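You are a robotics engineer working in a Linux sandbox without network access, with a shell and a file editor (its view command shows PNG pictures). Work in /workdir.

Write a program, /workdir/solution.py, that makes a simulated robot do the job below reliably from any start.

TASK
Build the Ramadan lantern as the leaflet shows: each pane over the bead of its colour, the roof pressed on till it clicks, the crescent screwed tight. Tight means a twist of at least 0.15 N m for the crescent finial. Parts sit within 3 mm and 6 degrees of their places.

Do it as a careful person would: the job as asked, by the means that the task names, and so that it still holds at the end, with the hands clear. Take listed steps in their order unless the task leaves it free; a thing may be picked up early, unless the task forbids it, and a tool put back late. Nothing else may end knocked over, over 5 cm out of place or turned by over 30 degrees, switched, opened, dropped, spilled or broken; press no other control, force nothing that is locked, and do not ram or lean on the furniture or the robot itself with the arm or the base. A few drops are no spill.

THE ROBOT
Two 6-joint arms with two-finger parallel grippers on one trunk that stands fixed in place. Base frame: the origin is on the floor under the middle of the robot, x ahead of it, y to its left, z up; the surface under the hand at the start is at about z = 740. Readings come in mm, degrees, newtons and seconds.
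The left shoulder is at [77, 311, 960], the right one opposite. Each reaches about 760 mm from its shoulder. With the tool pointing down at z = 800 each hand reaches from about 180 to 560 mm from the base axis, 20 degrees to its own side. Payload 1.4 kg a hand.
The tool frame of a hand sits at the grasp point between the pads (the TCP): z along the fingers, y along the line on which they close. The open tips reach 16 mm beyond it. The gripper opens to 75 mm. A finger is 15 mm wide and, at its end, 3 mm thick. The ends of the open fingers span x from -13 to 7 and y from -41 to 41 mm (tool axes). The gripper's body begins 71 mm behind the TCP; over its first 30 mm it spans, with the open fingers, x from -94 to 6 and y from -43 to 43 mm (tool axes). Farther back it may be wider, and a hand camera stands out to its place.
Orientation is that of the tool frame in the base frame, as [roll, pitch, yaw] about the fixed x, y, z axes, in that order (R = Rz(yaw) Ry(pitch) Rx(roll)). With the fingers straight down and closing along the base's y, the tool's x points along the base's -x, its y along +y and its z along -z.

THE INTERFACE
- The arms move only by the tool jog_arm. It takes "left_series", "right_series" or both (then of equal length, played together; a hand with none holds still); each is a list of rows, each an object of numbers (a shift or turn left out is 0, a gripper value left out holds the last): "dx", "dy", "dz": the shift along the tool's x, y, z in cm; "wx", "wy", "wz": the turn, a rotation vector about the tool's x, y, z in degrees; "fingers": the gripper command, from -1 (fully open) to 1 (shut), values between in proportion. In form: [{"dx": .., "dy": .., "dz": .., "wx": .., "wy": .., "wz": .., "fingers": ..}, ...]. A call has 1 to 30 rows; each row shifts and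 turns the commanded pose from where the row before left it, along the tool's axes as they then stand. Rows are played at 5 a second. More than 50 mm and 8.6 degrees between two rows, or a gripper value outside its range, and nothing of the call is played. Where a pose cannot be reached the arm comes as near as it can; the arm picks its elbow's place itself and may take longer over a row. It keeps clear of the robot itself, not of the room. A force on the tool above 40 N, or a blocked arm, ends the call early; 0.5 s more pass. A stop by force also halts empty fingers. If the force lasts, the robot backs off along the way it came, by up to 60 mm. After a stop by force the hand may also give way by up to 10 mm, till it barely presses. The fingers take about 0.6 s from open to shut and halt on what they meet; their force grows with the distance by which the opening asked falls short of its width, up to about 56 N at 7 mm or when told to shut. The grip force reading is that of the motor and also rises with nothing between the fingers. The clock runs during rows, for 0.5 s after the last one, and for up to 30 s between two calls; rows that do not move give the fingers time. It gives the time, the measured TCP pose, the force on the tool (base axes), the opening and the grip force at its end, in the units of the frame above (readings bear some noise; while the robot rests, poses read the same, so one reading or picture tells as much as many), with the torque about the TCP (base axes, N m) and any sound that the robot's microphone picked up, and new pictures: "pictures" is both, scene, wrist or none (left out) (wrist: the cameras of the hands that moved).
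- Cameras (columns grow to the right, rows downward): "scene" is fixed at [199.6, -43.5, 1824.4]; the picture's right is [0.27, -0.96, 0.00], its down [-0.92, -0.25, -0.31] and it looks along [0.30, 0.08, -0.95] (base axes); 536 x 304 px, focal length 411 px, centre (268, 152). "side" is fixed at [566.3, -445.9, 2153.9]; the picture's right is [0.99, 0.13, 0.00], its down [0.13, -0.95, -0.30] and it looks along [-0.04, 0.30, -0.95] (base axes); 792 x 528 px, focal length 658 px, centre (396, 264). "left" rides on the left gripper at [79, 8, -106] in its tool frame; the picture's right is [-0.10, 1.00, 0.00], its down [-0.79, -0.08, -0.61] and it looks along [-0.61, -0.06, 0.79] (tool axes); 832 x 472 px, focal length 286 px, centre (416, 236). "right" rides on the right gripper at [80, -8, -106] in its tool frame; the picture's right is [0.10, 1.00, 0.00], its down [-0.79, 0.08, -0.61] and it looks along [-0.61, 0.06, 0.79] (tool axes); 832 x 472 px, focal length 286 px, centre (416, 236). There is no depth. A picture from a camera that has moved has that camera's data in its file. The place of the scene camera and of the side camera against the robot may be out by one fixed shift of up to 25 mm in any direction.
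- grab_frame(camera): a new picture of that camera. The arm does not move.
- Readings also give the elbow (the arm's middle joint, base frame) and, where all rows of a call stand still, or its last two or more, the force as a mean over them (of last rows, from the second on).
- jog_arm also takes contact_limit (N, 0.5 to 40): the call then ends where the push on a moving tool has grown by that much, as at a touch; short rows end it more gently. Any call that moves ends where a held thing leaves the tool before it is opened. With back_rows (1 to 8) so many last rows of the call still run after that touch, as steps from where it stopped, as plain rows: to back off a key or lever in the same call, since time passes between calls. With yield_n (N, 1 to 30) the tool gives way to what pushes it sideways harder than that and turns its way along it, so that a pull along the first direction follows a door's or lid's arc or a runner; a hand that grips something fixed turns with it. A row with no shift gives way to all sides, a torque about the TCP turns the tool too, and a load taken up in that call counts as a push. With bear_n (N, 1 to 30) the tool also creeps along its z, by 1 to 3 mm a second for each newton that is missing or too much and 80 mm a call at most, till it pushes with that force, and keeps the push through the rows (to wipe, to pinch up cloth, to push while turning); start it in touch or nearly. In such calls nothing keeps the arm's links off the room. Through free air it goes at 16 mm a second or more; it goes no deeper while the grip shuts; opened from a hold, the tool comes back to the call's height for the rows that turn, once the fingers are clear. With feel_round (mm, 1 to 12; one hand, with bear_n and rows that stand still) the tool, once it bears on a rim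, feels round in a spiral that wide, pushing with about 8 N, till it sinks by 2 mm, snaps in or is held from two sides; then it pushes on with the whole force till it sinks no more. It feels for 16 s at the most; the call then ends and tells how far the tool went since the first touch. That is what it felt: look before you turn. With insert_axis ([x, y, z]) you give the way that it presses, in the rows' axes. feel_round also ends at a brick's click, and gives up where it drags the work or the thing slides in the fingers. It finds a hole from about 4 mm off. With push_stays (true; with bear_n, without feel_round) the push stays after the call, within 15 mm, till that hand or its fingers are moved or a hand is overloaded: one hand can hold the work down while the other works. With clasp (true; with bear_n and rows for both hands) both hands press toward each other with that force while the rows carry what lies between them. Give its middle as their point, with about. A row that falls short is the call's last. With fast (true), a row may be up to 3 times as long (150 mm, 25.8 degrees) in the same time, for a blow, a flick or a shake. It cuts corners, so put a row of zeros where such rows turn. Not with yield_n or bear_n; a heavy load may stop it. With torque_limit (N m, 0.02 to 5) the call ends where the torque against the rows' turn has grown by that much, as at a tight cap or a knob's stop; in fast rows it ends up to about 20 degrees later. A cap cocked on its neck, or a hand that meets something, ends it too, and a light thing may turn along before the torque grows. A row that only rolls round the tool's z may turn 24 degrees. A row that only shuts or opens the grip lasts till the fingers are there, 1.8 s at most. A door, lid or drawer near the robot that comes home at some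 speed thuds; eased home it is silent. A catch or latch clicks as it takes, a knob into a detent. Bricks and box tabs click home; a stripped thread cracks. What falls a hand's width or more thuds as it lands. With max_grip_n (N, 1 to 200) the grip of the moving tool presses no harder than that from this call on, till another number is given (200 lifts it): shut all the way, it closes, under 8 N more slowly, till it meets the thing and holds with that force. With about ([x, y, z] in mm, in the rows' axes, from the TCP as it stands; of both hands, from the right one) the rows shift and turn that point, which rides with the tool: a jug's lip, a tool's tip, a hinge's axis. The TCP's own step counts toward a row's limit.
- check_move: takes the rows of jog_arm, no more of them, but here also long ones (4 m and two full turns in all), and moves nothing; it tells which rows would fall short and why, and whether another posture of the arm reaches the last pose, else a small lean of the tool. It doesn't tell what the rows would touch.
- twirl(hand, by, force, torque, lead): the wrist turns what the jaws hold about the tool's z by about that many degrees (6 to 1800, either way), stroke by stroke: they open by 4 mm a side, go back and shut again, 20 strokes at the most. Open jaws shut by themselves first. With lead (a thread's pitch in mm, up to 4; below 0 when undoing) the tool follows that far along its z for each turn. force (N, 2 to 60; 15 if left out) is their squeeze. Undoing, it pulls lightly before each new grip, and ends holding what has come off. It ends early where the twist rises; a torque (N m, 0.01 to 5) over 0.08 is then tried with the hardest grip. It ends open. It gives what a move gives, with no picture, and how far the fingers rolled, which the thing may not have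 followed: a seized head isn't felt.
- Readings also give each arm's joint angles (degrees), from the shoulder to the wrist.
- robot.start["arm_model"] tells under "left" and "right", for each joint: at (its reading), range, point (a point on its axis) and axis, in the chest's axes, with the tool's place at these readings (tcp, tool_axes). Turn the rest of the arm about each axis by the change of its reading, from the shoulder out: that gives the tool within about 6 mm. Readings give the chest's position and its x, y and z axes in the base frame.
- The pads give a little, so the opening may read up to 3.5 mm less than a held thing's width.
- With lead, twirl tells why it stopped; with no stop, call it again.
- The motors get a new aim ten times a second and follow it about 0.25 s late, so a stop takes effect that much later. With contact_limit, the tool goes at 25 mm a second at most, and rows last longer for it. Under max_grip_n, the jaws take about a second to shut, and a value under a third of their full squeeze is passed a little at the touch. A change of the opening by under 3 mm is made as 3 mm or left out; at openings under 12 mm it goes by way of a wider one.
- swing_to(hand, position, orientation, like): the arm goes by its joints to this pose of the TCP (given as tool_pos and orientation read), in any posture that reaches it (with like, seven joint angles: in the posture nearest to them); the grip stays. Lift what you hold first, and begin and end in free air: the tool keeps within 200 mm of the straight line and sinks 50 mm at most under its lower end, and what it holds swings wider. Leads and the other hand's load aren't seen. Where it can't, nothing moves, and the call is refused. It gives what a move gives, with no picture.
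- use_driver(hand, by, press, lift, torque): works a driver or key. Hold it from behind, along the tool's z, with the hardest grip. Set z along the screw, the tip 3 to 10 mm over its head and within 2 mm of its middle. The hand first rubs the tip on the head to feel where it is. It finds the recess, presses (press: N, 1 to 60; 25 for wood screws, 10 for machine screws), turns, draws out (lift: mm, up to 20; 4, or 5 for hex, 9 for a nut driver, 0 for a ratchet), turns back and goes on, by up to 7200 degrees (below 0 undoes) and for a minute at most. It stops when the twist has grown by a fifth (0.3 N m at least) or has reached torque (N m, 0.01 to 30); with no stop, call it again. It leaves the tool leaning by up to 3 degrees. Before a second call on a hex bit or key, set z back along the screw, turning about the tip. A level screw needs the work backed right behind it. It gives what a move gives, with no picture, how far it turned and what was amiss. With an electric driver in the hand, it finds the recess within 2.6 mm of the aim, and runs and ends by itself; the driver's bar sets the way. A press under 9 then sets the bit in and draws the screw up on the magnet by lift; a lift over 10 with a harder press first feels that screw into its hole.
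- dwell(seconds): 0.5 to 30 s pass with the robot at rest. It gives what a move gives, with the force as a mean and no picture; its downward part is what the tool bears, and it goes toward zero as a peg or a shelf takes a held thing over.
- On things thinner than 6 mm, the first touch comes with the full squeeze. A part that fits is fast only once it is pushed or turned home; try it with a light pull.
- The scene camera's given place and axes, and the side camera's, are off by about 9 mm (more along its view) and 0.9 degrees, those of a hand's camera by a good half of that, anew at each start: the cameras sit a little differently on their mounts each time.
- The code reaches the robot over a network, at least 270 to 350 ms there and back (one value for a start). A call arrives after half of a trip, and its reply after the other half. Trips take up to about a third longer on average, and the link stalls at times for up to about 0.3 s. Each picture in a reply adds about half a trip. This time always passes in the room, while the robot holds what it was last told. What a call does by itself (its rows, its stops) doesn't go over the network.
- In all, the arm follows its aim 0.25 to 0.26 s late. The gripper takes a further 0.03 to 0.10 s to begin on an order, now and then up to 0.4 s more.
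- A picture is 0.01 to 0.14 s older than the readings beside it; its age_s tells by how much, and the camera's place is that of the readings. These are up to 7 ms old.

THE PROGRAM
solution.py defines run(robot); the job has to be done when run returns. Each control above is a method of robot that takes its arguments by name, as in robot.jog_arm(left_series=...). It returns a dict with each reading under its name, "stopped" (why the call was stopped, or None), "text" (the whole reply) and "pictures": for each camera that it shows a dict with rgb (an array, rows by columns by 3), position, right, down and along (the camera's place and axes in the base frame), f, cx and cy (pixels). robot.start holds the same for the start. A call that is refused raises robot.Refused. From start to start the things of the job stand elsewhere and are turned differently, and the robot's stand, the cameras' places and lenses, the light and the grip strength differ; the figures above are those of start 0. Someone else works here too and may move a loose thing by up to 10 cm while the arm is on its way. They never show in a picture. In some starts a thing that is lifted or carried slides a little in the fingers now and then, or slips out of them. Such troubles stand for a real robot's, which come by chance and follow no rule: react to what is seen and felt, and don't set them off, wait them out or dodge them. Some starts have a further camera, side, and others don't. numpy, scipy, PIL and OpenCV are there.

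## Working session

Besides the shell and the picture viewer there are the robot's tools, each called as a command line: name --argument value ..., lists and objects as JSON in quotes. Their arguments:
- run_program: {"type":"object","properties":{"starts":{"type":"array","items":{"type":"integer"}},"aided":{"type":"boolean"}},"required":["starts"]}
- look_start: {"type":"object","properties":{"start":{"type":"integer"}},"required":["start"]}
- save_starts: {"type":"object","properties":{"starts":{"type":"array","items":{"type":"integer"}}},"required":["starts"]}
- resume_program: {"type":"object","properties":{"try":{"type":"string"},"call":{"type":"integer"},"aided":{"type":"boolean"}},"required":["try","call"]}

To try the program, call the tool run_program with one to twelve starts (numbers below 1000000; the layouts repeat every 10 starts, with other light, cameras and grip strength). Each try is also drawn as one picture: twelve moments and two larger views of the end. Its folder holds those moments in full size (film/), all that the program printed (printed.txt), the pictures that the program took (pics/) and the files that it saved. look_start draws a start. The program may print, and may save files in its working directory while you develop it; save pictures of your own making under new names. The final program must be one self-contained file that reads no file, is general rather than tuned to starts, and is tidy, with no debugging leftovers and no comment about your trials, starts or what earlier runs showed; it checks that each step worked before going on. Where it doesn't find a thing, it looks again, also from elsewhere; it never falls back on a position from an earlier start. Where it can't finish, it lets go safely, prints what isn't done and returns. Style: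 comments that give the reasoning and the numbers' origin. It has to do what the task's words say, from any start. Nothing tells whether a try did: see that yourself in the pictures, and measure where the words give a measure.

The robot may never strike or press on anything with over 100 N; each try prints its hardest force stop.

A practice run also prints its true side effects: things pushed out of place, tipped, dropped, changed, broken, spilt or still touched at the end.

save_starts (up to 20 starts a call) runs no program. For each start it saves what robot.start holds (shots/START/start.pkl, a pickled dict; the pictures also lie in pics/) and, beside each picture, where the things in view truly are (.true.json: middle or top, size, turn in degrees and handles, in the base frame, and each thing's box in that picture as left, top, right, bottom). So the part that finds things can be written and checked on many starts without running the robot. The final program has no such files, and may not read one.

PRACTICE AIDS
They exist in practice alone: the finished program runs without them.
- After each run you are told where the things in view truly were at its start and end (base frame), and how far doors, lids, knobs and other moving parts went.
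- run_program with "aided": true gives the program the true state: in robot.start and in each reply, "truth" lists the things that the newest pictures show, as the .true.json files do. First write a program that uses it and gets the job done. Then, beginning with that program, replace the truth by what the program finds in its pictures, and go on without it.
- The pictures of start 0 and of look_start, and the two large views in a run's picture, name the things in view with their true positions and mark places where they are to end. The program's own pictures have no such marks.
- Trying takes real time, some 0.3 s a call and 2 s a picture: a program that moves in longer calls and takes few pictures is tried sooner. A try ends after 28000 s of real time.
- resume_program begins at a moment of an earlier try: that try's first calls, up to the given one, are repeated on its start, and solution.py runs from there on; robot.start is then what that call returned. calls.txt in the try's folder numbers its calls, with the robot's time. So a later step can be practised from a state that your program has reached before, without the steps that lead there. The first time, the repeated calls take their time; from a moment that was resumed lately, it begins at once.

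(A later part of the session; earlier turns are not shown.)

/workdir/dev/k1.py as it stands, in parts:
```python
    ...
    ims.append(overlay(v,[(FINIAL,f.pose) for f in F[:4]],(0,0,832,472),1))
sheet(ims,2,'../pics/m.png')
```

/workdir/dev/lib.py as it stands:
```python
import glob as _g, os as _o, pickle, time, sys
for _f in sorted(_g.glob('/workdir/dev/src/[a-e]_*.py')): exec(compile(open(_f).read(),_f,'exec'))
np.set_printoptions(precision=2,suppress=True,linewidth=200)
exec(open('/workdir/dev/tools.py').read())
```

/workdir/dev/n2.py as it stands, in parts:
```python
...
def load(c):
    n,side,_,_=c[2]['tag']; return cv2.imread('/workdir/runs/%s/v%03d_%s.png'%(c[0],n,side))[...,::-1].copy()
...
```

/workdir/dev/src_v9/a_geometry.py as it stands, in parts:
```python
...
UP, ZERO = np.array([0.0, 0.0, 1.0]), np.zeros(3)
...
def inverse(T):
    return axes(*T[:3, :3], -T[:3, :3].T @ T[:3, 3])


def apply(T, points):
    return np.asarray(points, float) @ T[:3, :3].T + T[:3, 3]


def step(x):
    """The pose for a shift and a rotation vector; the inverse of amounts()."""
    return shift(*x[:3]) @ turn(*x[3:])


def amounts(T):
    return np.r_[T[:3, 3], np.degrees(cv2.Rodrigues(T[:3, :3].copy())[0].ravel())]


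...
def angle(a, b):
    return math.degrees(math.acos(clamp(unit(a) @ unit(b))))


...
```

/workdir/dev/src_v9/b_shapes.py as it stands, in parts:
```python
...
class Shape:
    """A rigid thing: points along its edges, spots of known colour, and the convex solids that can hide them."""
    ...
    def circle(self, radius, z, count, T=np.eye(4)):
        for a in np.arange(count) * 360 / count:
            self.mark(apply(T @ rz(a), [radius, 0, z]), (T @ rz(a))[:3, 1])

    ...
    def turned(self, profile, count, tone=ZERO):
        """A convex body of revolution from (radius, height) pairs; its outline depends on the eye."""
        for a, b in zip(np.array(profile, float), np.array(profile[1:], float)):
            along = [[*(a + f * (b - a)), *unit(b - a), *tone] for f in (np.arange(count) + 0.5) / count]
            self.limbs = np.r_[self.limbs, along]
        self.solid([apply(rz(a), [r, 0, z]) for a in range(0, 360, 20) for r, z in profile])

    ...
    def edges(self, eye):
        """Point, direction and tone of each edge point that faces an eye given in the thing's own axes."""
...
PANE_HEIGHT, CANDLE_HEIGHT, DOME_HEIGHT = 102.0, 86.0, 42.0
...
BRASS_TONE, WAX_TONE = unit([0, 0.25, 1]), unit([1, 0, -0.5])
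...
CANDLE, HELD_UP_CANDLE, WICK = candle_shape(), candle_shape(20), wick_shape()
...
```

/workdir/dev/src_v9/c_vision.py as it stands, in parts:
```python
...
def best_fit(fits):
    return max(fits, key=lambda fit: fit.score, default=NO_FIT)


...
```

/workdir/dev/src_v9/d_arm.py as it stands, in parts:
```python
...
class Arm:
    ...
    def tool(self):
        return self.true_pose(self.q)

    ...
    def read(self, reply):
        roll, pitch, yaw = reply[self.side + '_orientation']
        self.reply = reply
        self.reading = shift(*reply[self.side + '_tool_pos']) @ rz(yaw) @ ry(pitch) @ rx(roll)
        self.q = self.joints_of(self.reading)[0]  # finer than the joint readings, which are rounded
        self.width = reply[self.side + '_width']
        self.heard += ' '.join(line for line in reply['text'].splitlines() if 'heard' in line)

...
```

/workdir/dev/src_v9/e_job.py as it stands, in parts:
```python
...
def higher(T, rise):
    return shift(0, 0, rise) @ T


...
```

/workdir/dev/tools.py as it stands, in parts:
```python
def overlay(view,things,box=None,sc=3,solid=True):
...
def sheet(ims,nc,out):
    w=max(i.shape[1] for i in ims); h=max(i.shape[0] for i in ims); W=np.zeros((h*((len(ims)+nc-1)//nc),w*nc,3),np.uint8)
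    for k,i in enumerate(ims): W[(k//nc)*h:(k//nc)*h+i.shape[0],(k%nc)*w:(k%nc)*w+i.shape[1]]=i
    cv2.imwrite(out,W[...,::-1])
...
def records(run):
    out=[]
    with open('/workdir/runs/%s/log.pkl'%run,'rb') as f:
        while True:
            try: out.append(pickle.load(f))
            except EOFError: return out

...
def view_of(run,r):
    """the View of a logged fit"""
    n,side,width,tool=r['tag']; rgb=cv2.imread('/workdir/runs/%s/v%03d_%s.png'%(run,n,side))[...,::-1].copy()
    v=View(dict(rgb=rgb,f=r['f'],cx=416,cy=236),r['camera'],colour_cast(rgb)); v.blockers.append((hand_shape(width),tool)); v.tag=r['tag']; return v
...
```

View /workdir/pics/m.png

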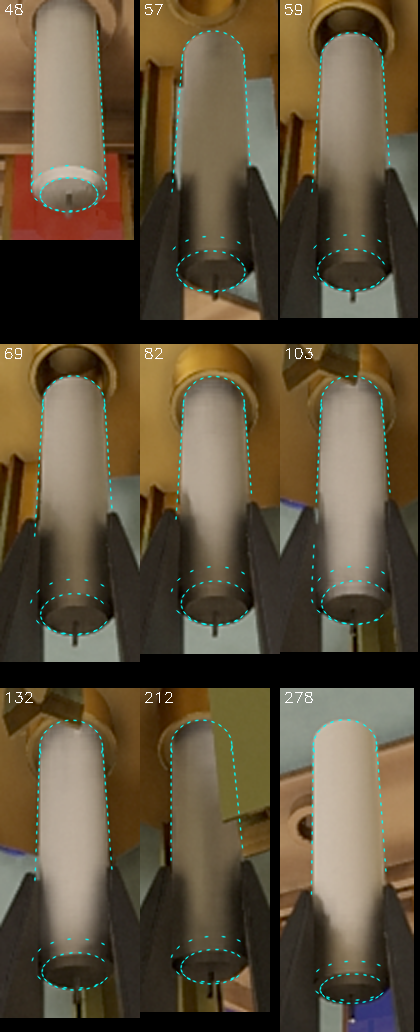

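```bash
cd /workdir/dev; cat > q1.py <<'E'
import re,glob
for f in sorted(glob.glob('../runs/0[34]*/out.txt')):
    run=f.split('/')[2]
    if run<'030': continue
    L=open(f).read().split('\n'); on=False; out=[]; g=False
    for l in L:
        if '=====' in l:
            if on: break
            on='candle' in l
        if on and re.match(r'#\d+ (grip|held|enter|down|DROP|sunk)',l): out.append(l.split(' ',1)[1])
    if len(out)>2 and not any('DROP' in o for o in out):
        h=[o for o in out if o.startswith('held')]; e=[o for o in out if o.startswith('enter')]; d=[o for o in out if o.startswith('down')]
        print(run,'|',' '.join(h[0].split()[:4]),'|',e[0][:60],'| n sunk',sum(o.startswith('sunk') for o in out),'| refound',sum('False' in o for o in h),'|',[x.split()[1] for x in d],' scores',' '.join(x.split()[1] for x in h[:5]))
E
python q1.py
```

```text
032_start134 | held 0.75 64 True | enter 19.01 [ 0.06  1.32 41.01  0.71 -1.36 -0.5 ] | n sunk 1 | refound 1 | ['2.59']  scores 0.75 0.81 0.79
032_start140 | held 0.71 64 True | enter 19.75 [ 0.46 -1.23 41.75 -0.44 -0.82 -0.44] | n sunk 2 | refound 2 | ['1.89']  scores 0.71 0.81 0.79 0.82 0.85
032_start141 | held 0.87 67 True | enter 22.57 [ 5.29  1.76 44.57  0.92 -2.88 -0.18] | n sunk 1 | refound 1 | ['2.49']  scores 0.87 0.91 0.87
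032_start142 | held 0.78 65 True | enter 18.57 [-0.08 -2.01 40.57  0.89 -1.72 -0.7 ] | n sunk 1 | refound 1 | ['4.04']  scores 0.78 0.81 0.75
032_start143 | held 0.67 65 False | enter 20.61 [ 1.75 -0.35 42.61  0.21 -1.41 -0.28] | n sunk 1 | refound 2 | ['1.43']  scores 0.67 0.79 0.73 0.76 0.81
032_start144 | held 0.63 64 False | enter 19.87 [ 1.93 -0.07 41.87  0.76 -1.6  -0.32] | n sunk 1 | refound 1 | ['2.3']  scores 0.63 0.73 0.75
032_start145 | held 0.69 64 True | enter 18.67 [-1.65 -2.31 40.67 -0.47 -1.13 -0.66] | n sunk 1 | refound 1 | ['1.74']  scores 0.69 0.75 0.79
032_start146 | held 0.64 66 True | enter 18.04 [-3.9   0.77 40.04 -0.28  2.15  0.13] | n sunk 2 | refound 2 | ['1.76']  scores 0.64 0.65 0.72 0.73 0.75
032_start147 | held 0.58 64 True | enter 20.22 [ 1.59 -0.07 42.22  1.   -2.68 -1.13] | n sunk 3 | refound 2 | ['6.86', '3.54']  scores 0.58 0.76 0.65 0.59 0.71
032_start148 | held 0.89 65 False | enter 20.48 [-1.37 -3.25 42.48 -0.85 -1.42 -0.29] | n sunk 2 | refound 3 | ['1.74']  scores 0.89 0.85 0.87 0.9 0.88
032_start149 | held 0.57 65 False | enter 23.34 [-17.58  -0.65  45.34  -0.01  12.82  -1.16] | n sunk 3 | refound 5 | ['9.6', '3.54']  scores 0.57 0.61 0.58 0.58 0.53
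032_start150 | held 0.72 66 True | enter 20.93 [ 2.07  0.27 42.93 -0.07 -1.07 -0.31] | n sunk 1 | refound 1 | ['1.74']  scores 0.72 0.86 0.87
033_start134 | held 0.79 80 True | enter 19.01 [ 1.88 -1.31 41.01 -0.51 -1.75 -0.58] | n sunk 3 | refound 0 | ['2.7']  scores 0.79 0.81 0.83 0.8 0.76
033_start141 | held 0.81 82 True | enter 17.61 [-0.26  2.3  39.61  0.22 -0.87 -0.51] | n sunk 2 | refound 0 | ['2.9']  scores 0.81 0.83 0.79 0.78 0.81
033_start142 | held 0.74 81 True | enter 18.31 [ 0.7  -0.7  40.31  0.45 -1.69 -0.69] | n sunk 2 | refound 2 | ['0.8']  scores 0.74 0.87 0.8 0.76 0.75
033_start145 | held 0.82 80 True | enter 19.06 [ 0.67 -2.87 41.06 -1.32 -1.19 -0.14] | n sunk 1 | refound 1 | ['1.25']  scores 0.82 0.82 0.82
033_start146 | held 0.73 80 False | enter 18.29 [ 2.89  0.66 40.29 -0.39 -0.09  0.04] | n sunk 1 | refound 1 | ['0.97']  scores 0.73 0.73 0.77 0.8
033_start149 | held 0.85 78 True | enter 18.91 [ 1.6   1.48 40.91 -0.05 -1.05 -0.03] | n sunk 2 | refound 0 | ['2.09']  scores 0.85 0.86 0.88 0.88 0.84
036_start153 | held 0.87 81 True | enter 20.46 [-0.32 -0.23 42.46  0.27 -0.21 -0.42] | n sunk 1 | refound 1 | ['1.5']  scores 0.87 0.8 0.88 0.82 0.88
036_start3000 | held 0.86 81 True | enter 17.17 [ 2.31  1.84 39.17  0.61 -1.88 -0.14] | n sunk 1 | refound 1 | ['1.1']  scores 0.86 0.9 0.88 0.88
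036_start3001 | held 0.73 82 True | enter 19.95 [-3.06 -0.87 41.95  0.09 -0.19 -0.04] | n sunk 1 | refound 0 | ['1.63']  scores 0.73 0.81 0.74 0.77 0.73
036_start3002 | held 0.77 84 True | enter 18.07 [-0.75 -1.82 40.07 -0.51 -0.94 -0.25] | n sunk 1 | refound 0 | ['1.62']  scores 0.77 0.84 0.83
036_start3003 | held 0.69 80 False | enter 16.85 [ 3.48 -1.09 38.85 -0.04 -0.63 -0.27] | n sunk 1 | refound 1 | ['1.36']  scores 0.69 0.77 0.82 0.79 0.76
036_start3004 | held 0.86 81 True | enter 17.24 [-1.18 -1.76 39.24  0.03  0.21 -0.61] | n sunk 1 | refound 0 | ['1.47']  scores 0.86 0.87 0.87 0.85
036_start3007 | held 0.66 81 True | enter 19.32 [ 1.27 -1.28 41.32 -0.17 -0.95 -0.65] | n sunk 4 | refound 0 | ['2.13']  scores 0.66 0.74 0.75 0.73 0.73
038_start160 | held 0.8 81 True | enter 19.03 [ 0.02 -0.15 41.03 -0.11 -0.55 -0.35] | n sunk 1 | refound 0 | ['1.44']  scores 0.8 0.85 0.81 0.81 0.82
038_start162 | held 0.71 80 True | enter 18.64 [-0.37 -1.5  40.64  0.15 -2.4  -0.63] | n sunk 2 | refound 0 | ['3.12']  scores 0.71 0.8 0.79 0.75 0.82
038_start167 | held 0.78 81 False | enter 20.06 [-0.61  0.75 42.06 -0.17 -1.28 -0.57] | n sunk 1 | refound 1 | ['1.78']  scores 0.78 0.8 0.86
038_start2003 | held 0.82 79 True | enter 17.39 [ 3.89 -0.07 39.39  0.34 -1.52 -0.03] | n sunk 5 | refound 1 | ['1.06']  scores 0.82 0.83 0.82 0.81 0.8
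038_start2006 | held 0.68 84 False | enter 15.1 [-3.47  0.46 37.1   0.21  1.87 -0.51] | n sunk 4 | refound 4 | ['0.77']  scores 0.68 0.72 0.68 0.65 0.74
038_start3010 | held 0.7 80 False | enter 13.69 [-2.28 -0.61 35.69 -0.44  2.56 -0.51] | n sunk 2 | refound 1 | ['0.99']  scores 0.7 0.74 0.74 0.77 0.79
038_start3011 | held 0.77 82 True | enter 18.33 [-0.76  0.93 40.33  0.3  -0.2  -0.11] | n sunk 1 | refound 1 | ['1.87']  scores 0.77 0.78 0.79 0.83 0.8
038_start3012 | held 0.84 80 True | enter 21.08 [ 1.2  -0.91 43.08 -0.23 -0.48 -0.51] | n sunk 1 | refound 1 | ['1.46']  scores 0.84 0.87 0.87 0.87
038_start3015 | held 0.71 82 False | enter 21.96 [-2.73 -1.52 43.96 -4.07 -6.02 -0.46] | n sunk 19 | refound 3 | ['13.38', '13.09', '13.73', '13.3', '14.34', '14.04', '12.86', '12.82', '12.64', '13.77']  scores 0.71 0.71 0.8 0.74 0.77
040_start2006 | held 0.71 82 False | enter 15.02 [ 2.48 -3.36 37.02 -0.74  0.32  0.29] | n sunk 1 | refound 1 | ['0.82']  scores 0.71 0.76 0.75
040_start300 | held 0.74 82 True | enter 16.86 [ 2.52 -2.11 38.86 -0.59 -1.33 -0.16] | n sunk 1 | refound 0 | ['1.71']  scores 0.74 0.82 0.82 0.85 0.83
040_start301 | held 0.84 79 True | enter 18.04 [-1.07  2.9  40.04  0.04 -0.32 -0.36] | n sunk 1 | refound 0 | ['1.73']  scores 0.84 0.88 0.85
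040_start3015 | held 0.77 80 True | enter 14.06 [ 1.29 -7.33 36.06 -0.55 -1.84 -0.74] | n sunk 4 | refound 1 | ['14.82']  scores 0.77 0.81 0.78 0.73 0.68
040_start302 | held 0.82 82 True | enter 17.59 [-2.21  0.56 39.59 -0.25 -0.19 -0.27] | n sunk 1 | refound 0 | ['0.93']  scores 0.82 0.8 0.82 0.85 0.87
040_start303 | held 0.74 82 True | enter 18.28 [ 1.23 -1.64 40.28 -0.25 -0.35  0.19] | n sunk 1 | refound 0 | ['1.32']  scores 0.74 0.8 0.84 0.8 0.84
040_start304 | held 0.62 80 False | enter 14.34 [ 3.75  0.41 36.34  0.05  0.27 -0.05] | n sunk 1 | refound 1 | ['0.68']  scores 0.62 0.72 0.67
040_start305 | held 0.75 82 True | enter 17.44 [-0.22 -2.55 39.44 -0.39  0.14 -0.58] | n sunk 2 | refound 0 | ['1.42']  scores 0.75 0.8 0.81 0.81 0.77
040_start306 | held 0.64 78 False | enter 28.55 [ 5.14  1.64 50.55  0.11 -7.49  0.1 ] | n sunk 17 | refound 4 | ['17.84']  scores 0.64 0.75 0.72 0.72 0.79
040_start307 | held 0.83 80 True | enter 19.85 [ 1.14 -1.05 41.85 -0.47 -0.48 -0.69] | n sunk 2 | refound 0 | ['1.75']  scores 0.83 0.83 0.8 0.88 0.84
040_start308 | held 0.73 83 False | enter 17.98 [-0.62  0.17 39.98  0.77  0.12 -0.38] | n sunk 2 | refound 2 | ['1.87']  scores 0.73 0.79 0.74 0.66 0.74
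040_start309 | held 0.81 80 True | enter 20.88 [ 0.87 -0.3  42.88 -0.8  -1.12  0.2 ] | n sunk 2 | refound 1 | ['1.22']  scores 0.81 0.85 0.84 0.85 0.88
```

```bash
cd /workdir/dev; cat > q2.py <<'E'
from lib import *
run=sys.argv[1]; calls=[int(c) for c in sys.argv[2].split(',')]
R=records(run); ims=[]
for c in calls:
    F=[r for r in R if r['kind']=='fit' and r['call']==c and r['name']=='candle']
    v=view_of(run,F[0]); tool=F[0]['tag'][3]
    for r in (F[0],F[-1]):
        h=inverse(tool)@r['pose']; g=inverse(tool)@r['guess']
        print(c,round(r['score'],2),r['count'],'pitch',round(angle(h[:3,2],UP),1),'guess',round(angle(g[:3,2],UP),1),'tcp in candle',inverse(h)[:3,3],inverse(g)[:3,3])
    u=v.edges(CANDLE,F[0]['pose'])[1]; box=(*np.maximum(u.min(0)-22,0).astype(int),*(u.max(0)+22).astype(int))
    ims+=[overlay(v,[(CANDLE,F[0]['pose'])],box=box,sc=4.5),overlay(v,[(CANDLE,F[-1]['pose'])],box=box,sc=4.5)]
sheet(ims,len(ims),'../pics/m.png')
E
python q2.py 040_start306 57,59
```

```text
57 0.52 78 pitch 161.1 guess 162.2 tcp in candle [-2.1  -0.04 71.34] [-0.9   0.03 75.22]
57 0.64 78 pitch 169.4 guess 169.8 tcp in candle [ 4.44 -0.46 66.23] [ 4.69 -0.62 66.47]
59 0.75 78 pitch 169.8 guess 169.8 tcp in candle [ 4.56 -0.98 66.87] [ 4.69 -0.62 66.47]
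59 0.75 78 pitch 169.8 guess 169.8 tcp in candle [ 4.56 -0.98 66.87] [ 4.69 -0.62 66.47]
```

View /workdir/pics/m.png

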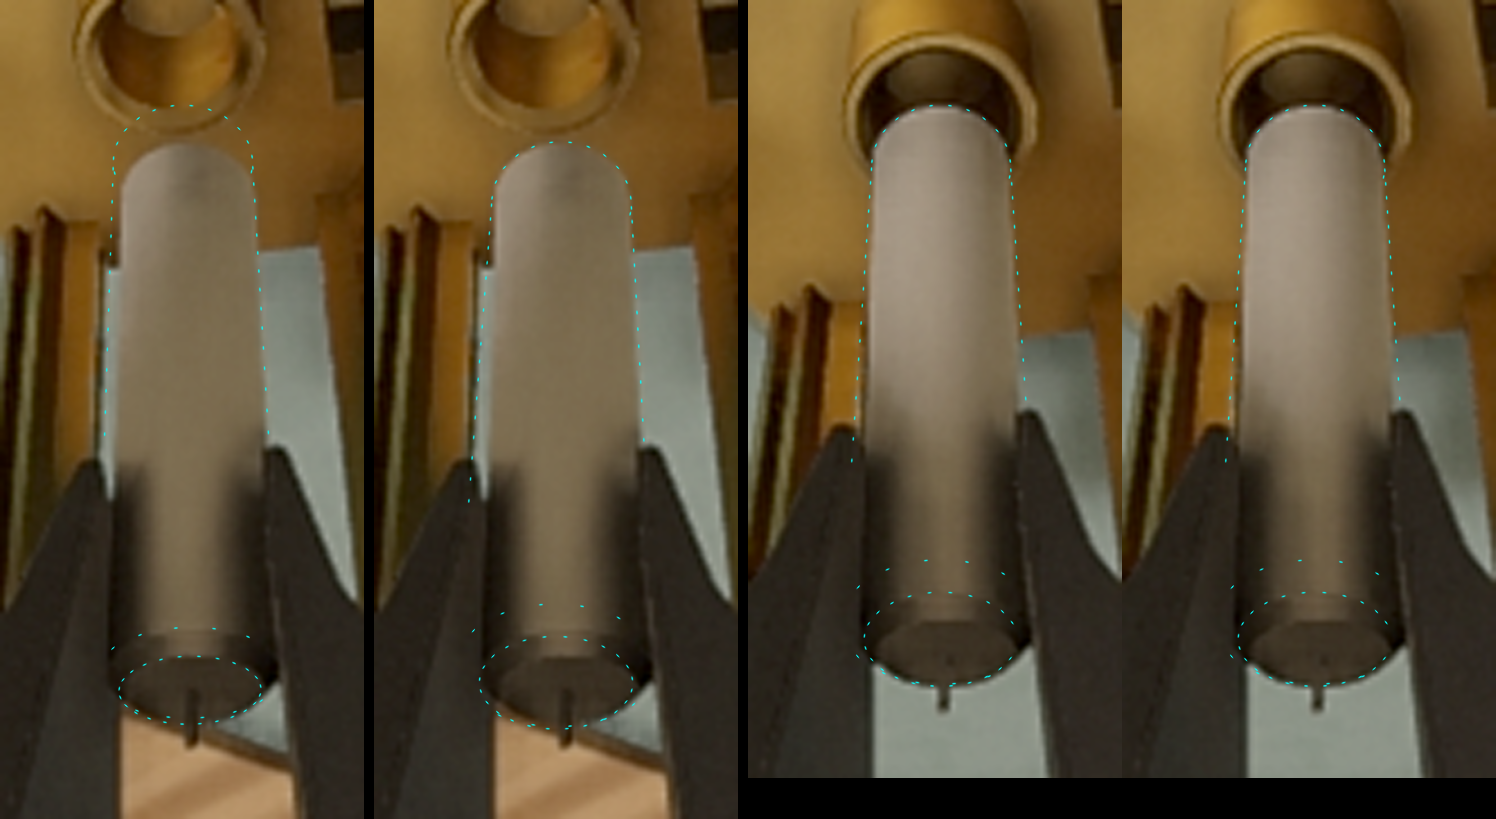

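```bash
cd /workdir/dev; cat > q3.py <<'E'
# collect pictures of the held candle before its first touch
from lib import *
import glob,re
D=[]
for f in sorted(glob.glob('../runs/0[34]*/out.txt')):
    run=f.split('/')[2]
    if run<'033': continue
    on=False; calls=[]; ok=True; after=[]; touched=False
    for l in open(f):
        if '=====' in l:
            if on: break
            on='candle' in l
        if not on: continue
        if 'DROP' in l or 'trying again' in l: break
        if ' sunk ' in l: touched=True
        if ' held ' in l: (after if touched else calls).append(int(l.split()[0][1:]))
    if not calls: continue
    R=[r for r in records(run) if r['kind']=='fit' and r['name']=='candle' and r['caller']=='fit']
    first={}
    for r in R: first.setdefault(r['call'],r)
    g=inverse(first[calls[0]]['tag'][3])@first[calls[0]]['guess']
    D.append((run,g,[{k:first[c][k] for k in('tag','camera','f')} for c in (calls[:3]+after[:1])],len(calls[:3])))
pickle.dump(D,open('hc.pkl','wb')); print(len(D))
E
python q3.py; cat > q4.py <<'E'
from lib import *
D=pickle.load(open('hc.pkl','rb'))
def variant(k):
    s=Shape('candle',CANDLE_HEIGHT)
    s.turned([(10,0),(10,CANDLE_HEIGHT-2)],24,WAX_TONE if k==0 else ZERO)
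    s.circle(10,CANDLE_HEIGHT-2,16 if k<2 else 32); s.circle(7.6,CANDLE_HEIGHT,24); s.circle(10,0,24 if k<2 else 40)
    if k==3: s.limbs=np.r_[s.limbs,WICK.limbs[::2]]
    return s
def best(v,s,tool,g):
    dice=np.random.default_rng(0)
    fit=lambda T:v.fit(s,T,4,(2,1.5,2,2,5,3),pivot=inverse(T)@tool)
    F=[fit(tool@g)]+[fit(higher(tool@step(dice.normal(0,1,6)*(3,0,3,0,8,0))@g,-slid)) for slid in (-5,0,6,12,18)*6]
    return F[0],best_fit(f for f in F if f.count>.8*F[0].count)
def desc(f,tool,g):
    h=inverse(tool)@f.pose; d=inverse(g)@h; return np.r_[f.score,apply(d,76*UP)[[0,2]]-[0,76],amounts(d)[4]]
k=int(sys.argv[1]); s=variant(k); A=[]
for run,g,rs,n in D:
    out=[]
    for r in rs[:n]:
        v=view_of(run,r); tool=r['tag'][3]; f0,f1=best(v,s,tool,g); out.append(np.r_[desc(f0,tool,g),desc(f1,tool,g)])
    out=np.array(out); A.append(out)
pickle.dump(A,open('hc%d.pkl'%k,'wb'))
B=np.concatenate(A); print(k,'score',B[:,[0,4]].mean(0),'rms first',np.sqrt((B[:,1:4]**2).mean(0)),'rms best',np.sqrt((B[:,5:]**2).mean(0)),'scatter first',np.mean([a[:,1:4].std(0) for a in A],0),'scatter best',np.mean([a[:,5:].std(0) for a in A],0),'n far',(abs(B[:,5:7]).max(1)>4).sum(),len(B))
E
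time (seq 0 3 | xargs -P2 -I{} python q4.py {})
```

```text
34
0 score [0.79 0.82] rms first [0.82 1.14 1.68] rms best [2.37 1.73 1.27] scatter first [0.34 0.14 1.06] scatter best [0.79 0.48 0.61] n far 8 93
1 score [0.87 0.91] rms first [0.91 1.26 1.67] rms best [2.59 2.02 0.8 ] scatter first [0.43 0.18 1.27] scatter best [0.55 0.35 0.39] n far 13 93
2 score [0.85 0.9 ] rms first [1.01 1.3  1.69] rms best [2.82 2.09 0.93] scatter first [0.55 0.28 1.25] scatter best [0.7  0.43 0.44] n far 15 93
3 score [0.84 0.88] rms first [1.03 1.32 1.67] rms best [2.81 2.13 0.81] scatter first [0.55 0.27 1.23] scatter best [0.55 0.35 0.33] n far 15 93
real	0m49.982s
user	1m37.592s
sys	0m0.770s
```

```bash
cd /workdir/dev; python - <<'E'
import pickle,numpy as np
np.set_printoptions(precision=1,suppress=True,linewidth=220)
D=pickle.load(open('hc.pkl','rb')); A=[pickle.load(open('hc%d.pkl'%k,'rb')) for k in (0,1,3)]
for i,d in enumerate(D):
    print('%-14s'%d[0],' || '.join(' | '.join('%.2f %.2f %4.1f %4.1f %4.1f'%(r[0],*r[4:]) for r in a[i][:2]) for a in A))
E
```

```text
033_start134   0.80 0.82  2.3 -1.0 -1.0 | 0.82 0.89  2.6 -1.2 -1.0 || 0.90 0.91  2.5 -1.1 -1.0 | 0.87 0.92  4.0 -2.0 -0.4 || 0.87 0.88  2.9 -1.4 -1.0 | 0.84 0.90  3.9 -1.9 -0.4
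033_start141   0.83 0.85  1.3 -2.2 -0.4 | 0.85 0.87  1.7 -2.5 -0.4 || 0.91 0.93  1.5 -2.3 -0.4 | 0.87 0.91  1.8 -2.6 -0.3 || 0.88 0.89  3.0 -3.4  0.3 | 0.82 0.88  2.1 -2.8 -0.2
033_start142   0.77 0.80  2.3 -1.4 -1.0 | 0.91 0.91  0.5 -0.5  0.7 || 0.86 0.88  3.4 -2.1 -0.5 | 0.92 0.93  1.4 -1.1  1.1 || 0.84 0.87  3.6 -2.1 -0.5 | 0.88 0.88  0.6 -0.6  0.8
033_start145   0.82 0.82  1.2  0.7 -1.0 | 0.72 0.83  2.2  0.0 -0.6 || 0.93 0.93  1.3  0.6 -0.9 | 0.80 0.95  2.4 -0.1 -0.5 || 0.91 0.91  2.2  0.1 -0.6 | 0.77 0.92  2.4 -0.1 -0.5
033_start146   0.62 0.74  2.8 -1.3 -0.2 | 0.77 0.80  2.7 -1.3 -0.2 || 0.89 0.90  3.0 -1.5 -0.1 | 0.81 0.89  2.9 -1.4 -0.1 || 0.86 0.87  3.0 -1.5 -0.0 | 0.77 0.84  2.9 -1.4 -0.2
033_start149   0.85 0.85  1.2 -1.2 -0.6 | 0.86 0.88  1.5 -1.6 -0.6 || 0.94 0.94  0.4 -0.7 -1.0 | 0.90 0.94  1.7 -1.7 -0.6 || 0.91 0.92  1.4 -1.3 -0.5 | 0.88 0.92  1.8 -1.7 -0.5
036_start153   0.87 0.87 -0.1  0.4  0.1 | 0.80 0.89 -0.7  0.8 -0.2 || 0.97 0.97  0.1  0.2  0.1 | 0.85 0.95 -0.5  0.8 -0.2 || 0.92 0.92  0.2  0.2  0.2 | 0.81 0.91 -0.3  0.7 -0.0
036_start3000  0.87 0.87  0.3 -0.8 -1.4 | 0.91 0.91 -0.4 -0.6  1.0 || 0.94 0.94  0.4 -0.9 -1.3 | 0.93 0.93 -0.4 -0.6  1.0 || 0.90 0.90  0.6 -1.0 -1.3 | 0.88 0.89  2.7 -2.4 -0.4
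036_start3001  0.73 0.73 -1.3  0.6 -0.6 | 0.81 0.82 -3.2  1.5  1.4 || 0.91 0.92  0.7 -0.8  0.1 | 0.85 0.93 -0.6  0.1 -0.6 || 0.89 0.89  0.7 -0.8  0.1 | 0.84 0.91 -0.6  0.1 -0.5
036_start3002  0.78 0.78  0.6 -2.7 -0.5 | 0.85 0.85 -0.9 -1.6 -1.1 || 0.92 0.92 -0.5 -1.9 -0.9 | 0.93 0.93 -0.7 -1.7 -1.0 || 0.73 0.88  0.7 -2.7 -0.5 | 0.88 0.88 -0.7 -1.8 -1.0
036_start3003  0.68 0.72  2.5 -2.3 -0.6 | 0.82 0.82  0.3 -1.0  1.6 || 0.83 0.86  2.6 -2.3 -0.5 | 0.86 0.86  3.6 -2.9 -0.0 || 0.82 0.85  3.9 -3.1  0.0 | 0.81 0.83  2.9 -2.5 -0.4
036_start3004  0.86 0.86 -0.1 -0.6  0.0 | 0.87 0.90 -1.0  0.2 -0.4 || 0.95 0.95 -0.6 -0.1 -0.2 | 0.92 0.95 -1.0  0.2 -0.4 || 0.94 0.94  0.0 -0.6  0.1 | 0.90 0.93 -0.8  0.1 -0.3
036_start3007  0.68 0.69  3.3 -2.4  0.2 | 0.75 0.78  2.2 -1.6 -0.3 || 0.87 0.88  2.3 -1.7 -0.2 | 0.83 0.89  2.2 -1.6 -0.2 || 0.83 0.85  2.3 -1.7 -0.2 | 0.78 0.85  2.2 -1.6 -0.3
038_start160   0.81 0.81 -0.2 -1.2 -0.7 | 0.86 0.86  1.2 -2.3 -0.2 || 0.93 0.93  0.0 -1.4 -0.6 | 0.89 0.89 -0.9 -1.1  2.2 || 0.85 0.86  1.4 -2.4 -0.0 | 0.81 0.82 -1.6 -0.6  1.9
038_start162   0.76 0.79  1.5 -3.2 -1.4 | 0.85 0.85 -0.1 -2.6  0.6 || 0.82 0.86  1.7 -3.3 -1.3 | 0.91 0.91 -0.0 -2.7  0.6 || 0.85 0.86  1.7 -3.3 -1.3 | 0.86 0.86  0.1 -2.8  0.6
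038_start167   0.71 0.77 -0.7  0.9 -1.3 | 0.72 0.79 -0.6  0.8 -1.3 || 0.93 0.93  2.7 -1.6  0.1 | 0.81 0.92  2.8 -1.7  0.1 || 0.80 0.91  2.5 -1.5 -0.0 | 0.78 0.91  2.5 -1.5 -0.0
038_start2003  0.86 0.89  3.9 -1.7 -0.3 | 0.87 0.91  3.9 -1.8 -0.2 || 0.85 0.87  3.8 -1.7 -0.3 | 0.88 0.91  1.6 -0.7  2.4 || 0.83 0.85  3.9 -1.7 -0.3 | 0.86 0.88  4.0 -1.7 -0.2
038_start2006  0.69 0.73 -4.6  0.3 -4.0 | 0.77 0.80  3.3 -4.2  0.2 || 0.77 0.82  1.2 -3.0  2.5 | 0.83 0.87  3.4 -4.3  0.2 || 0.74 0.78  3.6 -4.4  0.3 | 0.82 0.84  3.5 -4.4  0.2
038_start3010  0.74 0.79  3.6 -2.3  0.2 | 0.80 0.82  3.7 -2.4  0.2 || 0.81 0.91  3.7 -2.4  0.3 | 0.86 0.91  3.9 -2.5  0.3 || 0.78 0.88  3.6 -2.3  0.2 | 0.83 0.88  3.7 -2.4  0.2
038_start3011  0.78 0.79  2.5 -3.2  0.8 | 0.79 0.85  1.5 -2.5  0.2 || 0.88 0.90  2.6 -3.3  0.8 | 0.85 0.89  1.6 -2.6  0.2 || 0.86 0.88  1.9 -2.8  0.5 | 0.80 0.89  1.7 -2.6  0.4
038_start3012  0.84 0.84  1.1  1.7 -0.5 | 0.87 0.89  2.3  0.9 -0.1 || 0.96 0.96  1.4  1.5 -0.4 | 0.90 0.93  2.3  0.8 -0.1 || 0.91 0.91  2.2  1.1 -0.0 | 0.84 0.88  2.2  1.0 -0.1
038_start3015  0.73 0.77 -2.9  1.5 -3.1 | 0.94 0.94  1.6 -1.0  1.5 || 0.83 0.86  4.3 -2.6  0.7 | 0.95 0.95  1.6 -1.0  1.5 || 0.84 0.89  4.5 -2.6  0.7 | 0.90 0.90  1.7 -1.1  1.5
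040_start2006  0.65 0.71  4.2 -3.6  0.4 | 0.74 0.76  3.9 -3.5  0.2 || 0.80 0.86  4.6 -4.0  0.6 | 0.83 0.88  4.1 -3.6  0.3 || 0.82 0.86  4.8 -4.0  0.6 | 0.79 0.87  4.2 -3.7  0.3
040_start300   0.74 0.74 -0.1 -2.2 -1.0 | 0.82 0.82 -1.0 -1.9  1.3 || 0.91 0.91  0.3 -2.4 -0.9 | 0.87 0.89  4.1 -5.0  0.7 || 0.90 0.91  1.6 -3.3 -0.4 | 0.85 0.86 -1.6 -1.5  1.0
040_start301   0.84 0.84  0.4  0.1 -0.5 | 0.88 0.90  1.7 -0.8 -0.3 || 0.94 0.94  0.6 -0.0 -0.5 | 0.93 0.93  2.8 -1.6  0.5 || 0.95 0.95  1.6 -0.6  0.0 | 0.90 0.93  2.7 -1.5  0.4
040_start3015  0.77 0.79 -4.1  1.7 -5.0 | 0.81 0.81  1.0 -0.9  1.4 || 0.82 0.85  4.2 -2.8 -0.6 | 0.85 0.85  2.3 -1.8  2.1 || 0.79 0.82  4.4 -2.9 -0.6 | 0.79 0.82  4.6 -3.1 -0.5
040_start302   0.82 0.82 -1.7  0.2 -0.7 | 0.80 0.86 -1.8  0.2 -0.8 || 0.95 0.95 -1.5 -0.0 -0.6 | 0.87 0.94 -1.5  0.0 -0.7 || 0.90 0.91 -1.4 -0.1 -0.6 | 0.82 0.90 -1.4  0.0 -0.6
040_start303   0.74 0.74 -0.3 -1.1 -0.1 | 0.80 0.81 -1.1 -0.6 -0.4 || 0.91 0.91 -0.0 -1.3  0.0 | 0.85 0.89 -0.8 -0.8 -0.3 || 0.88 0.88  0.8 -1.9  0.3 | 0.81 0.87 -0.6 -0.9 -0.2
040_start304   0.54 0.63  4.8 -3.2 -0.1 | 0.76 0.76 -0.5 -0.5  3.2 || 0.83 0.92  5.0 -3.4 -0.0 | 0.77 0.85  4.8 -3.2  0.0 || 0.83 0.89  5.2 -3.4  0.1 | 0.79 0.87  4.9 -3.3  0.1
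040_start305   0.75 0.75 -0.0 -0.8 -0.2 | 0.80 0.81  1.0 -1.6  0.2 || 0.91 0.91  0.2 -1.0 -0.1 | 0.87 0.91 -0.4 -0.5 -0.5 || 0.87 0.87  0.9 -1.5  0.2 | 0.83 0.89 -0.2 -0.6 -0.4
040_start306   0.52 0.63  5.8  1.6 -1.5 | 0.69 0.91  6.8  0.8 -0.9 || 0.65 0.87  6.6  1.1 -1.2 | 0.75 0.94  6.8  0.8 -0.9 || 0.68 0.89  6.6  1.2 -1.2 | 0.73 0.87  6.9  0.8 -0.8
040_start307   0.83 0.83  0.7 -0.3 -0.7 | 0.83 0.88  2.7 -1.7  0.1 || 0.93 0.93  0.9 -0.4 -0.7 | 0.88 0.93  2.6 -1.6  0.1 || 0.90 0.91  1.9 -1.1 -0.2 | 0.83 0.91  2.6 -1.6  0.0
040_start308   0.65 0.73  3.2 -2.5  0.6 | 0.79 0.80  3.1 -2.4  0.6 || 0.91 0.92  3.5 -2.6  0.7 | 0.89 0.92  3.3 -2.6  0.6 || 0.89 0.90  3.3 -2.5  0.6 | 0.86 0.90  3.3 -2.5  0.6
040_start309   0.81 0.81  0.5  0.5 -0.9 | 0.85 0.88  0.1  0.6 -1.3 || 0.89 0.89 -0.1  0.9 -1.2 | 0.88 0.92  0.1  0.5 -1.2 || 0.88 0.88  0.8  0.2 -0.8 | 0.86 0.92  2.2 -0.9 -0.4
```

```bash
cd /workdir/dev; for d in ../runs/040_* ../runs/038_start16* ../runs/033_*; do echo "$(basename $d) $(grep 'spot candle' $d/out.txt | head -5 | awk '{printf "%s ", $4}') | insp $(awk '/===== candle/{f=1} /===== red/{f=0} f&&/inspect/{printf "%s ", $3}' $d/out.txt)"; done; python - <<'E'
import cv2,numpy as np,glob
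fs=[glob.glob('/workdir/runs/040_start306/v%03d_*.png'%n)[0] for n in (46,290,299,305)]
ims=[cv2.imread(f) for f in fs]
cv2.imwrite('/workdir/pics/m.png',np.vstack([np.hstack(ims[i:i+2]) for i in (0,2)]))
E
```

```text
040_start2006 0.8 0.85 0.88 0.96  | insp 0.77 0.73 
040_start300 0.8 0.81 0.83 0.92  | insp 0.81 
040_start301 0.83 0.83 0.84 0.92  | insp 0.82 
040_start3015 0.76 0.85 0.94 0.93  | insp 0.73 0.67 
040_start302 0.82 0.84 0.84 0.98  | insp 0.82 
040_start303 0.78 0.82 0.84 0.92 0.92  | insp 0.8 
040_start304 0.82 0.86 0.89 0.98  | insp 0.72 0.7 
040_start305 0.77 0.79 0.84 0.87  | insp 0.77 
040_start306 0.8 0.8 0.85 0.93 0.55  | insp 
040_start307 0.7 0.82 0.84 0.9  | insp 0.77 
040_start308 0.7 0.85 0.85 0.95  | insp 0.86 
040_start309 0.81 0.81 0.85 0.93  | insp 0.82 
038_start160 0.81 0.8 0.83 0.92  | insp 0.8 
038_start162 0.8 0.8 0.83 0.91  | insp 0.71 
038_start167 0.74 0.32 0.51 0.8 0.84  | insp 0.83 
033_start134 0.79 0.82 0.83 0.94 0.95  | insp 0.79 
033_start141 0.77 0.81 0.83 0.93  | insp 0.77 
033_start142 0.8 0.79 0.83 0.92  | insp 0.7 
033_start145 0.77 0.84 0.84 0.9  | insp 0.82 
033_start146 0.75 0.79 0.83 0.89  | insp 0.75 
033_start149 0.8 0.81 0.84 0.93  | insp 0.8 
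```

View /workdir/pics/m.png

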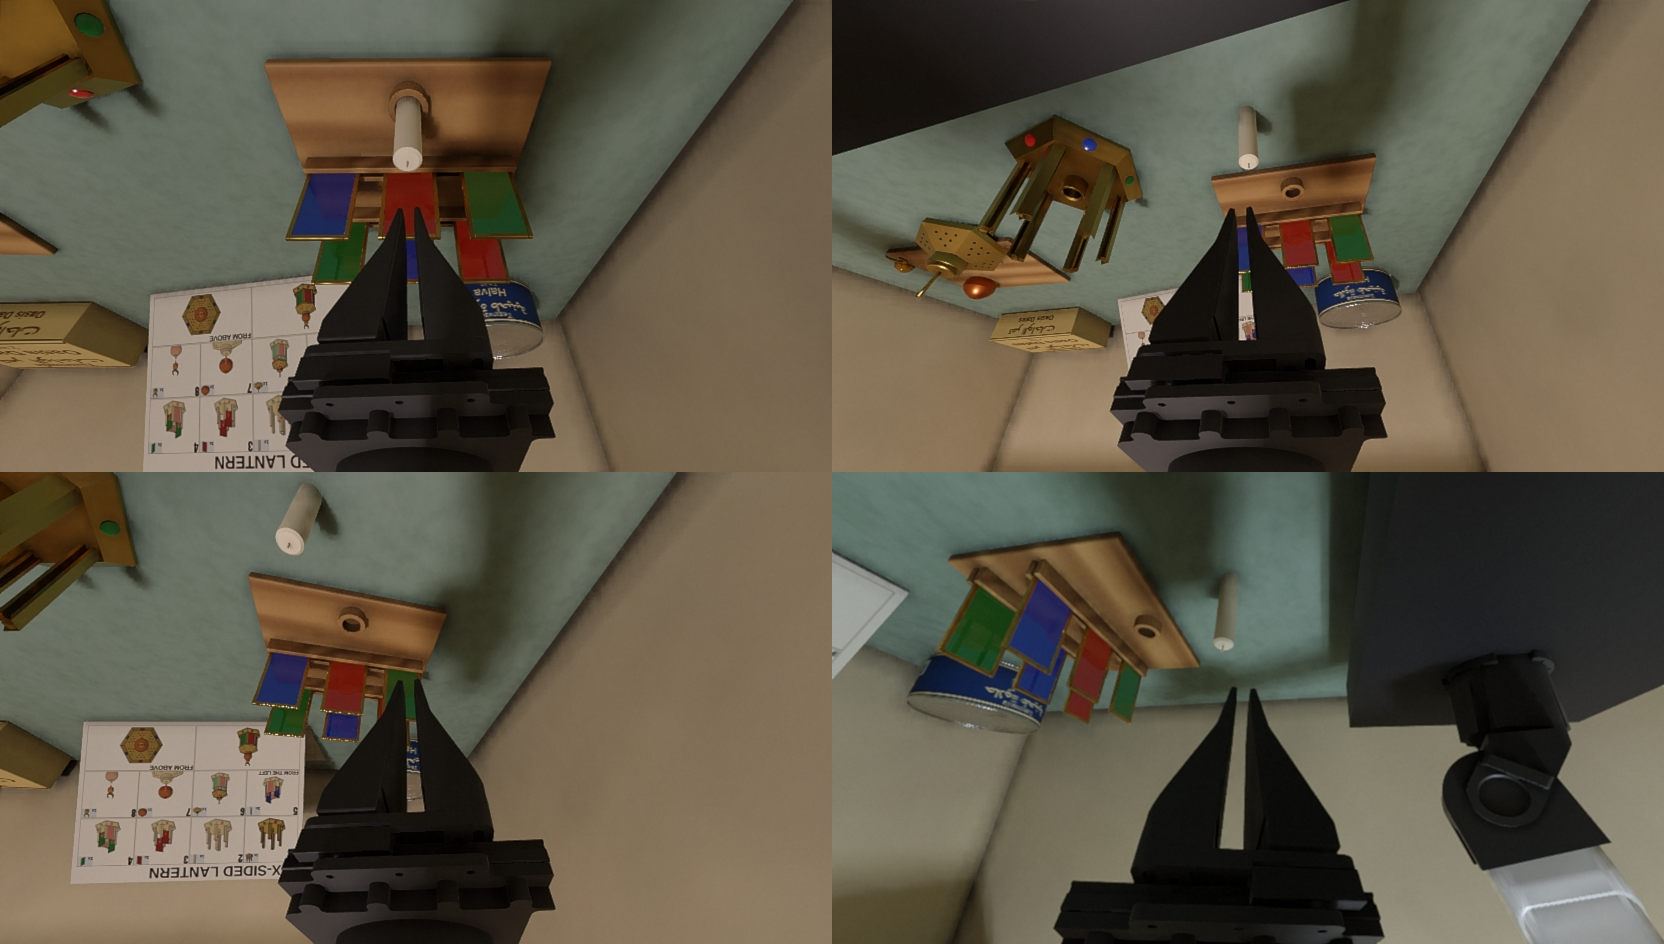

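```bash
cd /workdir/dev; cat > q5.py <<'E'
# collect pictures in which the candle was sought
from lib import *
import glob,re
D=[]
for f in sorted(glob.glob('../runs/0[34]*/out.txt')):
    run=f.split('/')[2]
    if run<'035': continue
    L=open(f).read().split('\n'); calls=[]; state='holder'; k=0
    for l in L:
        if 'DROP candle' in l or (' aside ' in l and k==1 and 'yaw' in l): state='free'
        if '=====' in l: k+=1
        if ' spot candle' in l:
            x=[float(a) for a in re.findall(r'-?\d+\.?\d*',l)]; calls.append((int(x[0]),state,x[1:]))
    if not calls: continue
    R=records(run); shapes={r['key']:r['data'] for r in R if r['kind']=='shape'}; G={}
    for r in R:
        if r['kind']=='fit' and r['name']=='frame' and r['caller']=='refit':
            if r['call'] not in G or r['score']>G[r['call']]['score']: G[r['call']]=r
    h=[c for c in calls if c[1]=='holder'][:3]; fr=[c for c in calls if c[1]=='free'][:14]
    for c,state,x in h+fr:
        if c in G: D.append((run,c,state,x,{k:G[c][k] for k in('tag','camera','f','pose','score','guess')}))
pickle.dump(D,open('sc.pkl','wb')); print(len(D),sum(d[2]=='free' for d in D))
for d in D:
    if d[2]=='free': print(d[0],d[1],d[3])
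E
python q5.py
```

```text
117 31
036_start4005 41 [0.9, 91.0, 386.4, 126.6, 750.9, 168.5, 92.9]
036_start4005 42 [0.9, 89.0, 383.2, 125.9, 753.4, 95.7, 91.0]
036_start4005 43 [0.78, 84.0, 376.9, 129.1, 760.0, -95.5, 90.2]
036_start4005 44 [0.87, 101.0, 381.3, 123.6, 750.6, -142.5, 88.5]
036_start4005 45 [0.83, 102.0, 380.2, 122.4, 750.9, -152.2, 88.7]
036_start4005 46 [0.9, 88.0, 380.9, 123.9, 750.7, -120.7, 89.2]
036_start4005 59 [0.91, 90.0, 384.6, 128.0, 751.7, 109.7, 91.1]
036_start4005 60 [0.92, 92.0, 385.1, 127.5, 750.6, -97.8, 92.4]
036_start4005 61 [0.86, 82.0, 381.4, 125.6, 750.2, -79.4, 88.7]
036_start4005 62 [0.89, 89.0, 379.8, 124.3, 750.8, -81.1, 89.0]
036_start4005 78 [0.91, 90.0, 332.3, 234.7, 745.1, 14.2, 86.0]
036_start4005 79 [0.92, 96.0, 334.5, 232.1, 741.9, 62.9, 81.4]
036_start4005 82 [0.92, 81.0, 329.3, 233.5, 752.3, 174.6, 88.1]
036_start4006 48 [0.97, 92.0, 417.4, 191.7, 751.2, -170.5, 88.8]
036_start4006 49 [0.94, 94.0, 420.0, 187.2, 744.3, -123.1, 86.2]
036_start4006 50 [0.92, 87.0, 417.2, 188.9, 750.1, -173.4, 90.0]
036_start4006 51 [0.94, 82.0, 416.6, 189.1, 750.0, -5.3, 89.5]
036_start4006 79 [0.94, 94.0, 278.4, 226.9, 752.3, -151.9, 86.5]
036_start4006 80 [0.94, 94.0, 280.2, 227.4, 749.1, -166.0, 87.1]
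036_start4008 39 [0.84, 88.0, 417.0, 182.3, 754.9, -0.0, 1.0]
036_start4008 40 [0.84, 88.0, 418.9, 182.1, 753.3, -0.0, 0.8]
036_start4008 41 [0.84, 88.0, 417.3, 180.4, 752.4, -0.0, 0.7]
036_start4008 42 [0.91, 88.0, 417.4, 180.3, 750.7, -0.0, 0.5]
036_start4008 43 [0.9, 88.0, 418.1, 181.1, 751.0, -0.0, 0.4]
040_start306 290 [0.55, 94.0, 345.2, 333.7, 752.7, -99.9, 88.1]
040_start306 291 [0.58, 88.0, 672.8, 411.5, 754.5, 0.0, 1.6]
040_start306 295 [0.5, 69.0, 693.4, 91.4, 756.4, -103.3, 88.3]
040_start306 296 [0.66, 95.0, 537.9, 244.2, 796.3, 8.7, 120.7]
040_start306 299 [0.56, 88.0, 273.7, 275.0, 746.4, 0.0, 0.5]
040_start306 302 [0.57, 101.0, 702.7, 78.2, 749.0, 174.9, 59.3]
040_start306 310 [0.49, 81.0, 667.8, 394.8, 754.8, -0.0, 2.4]
```

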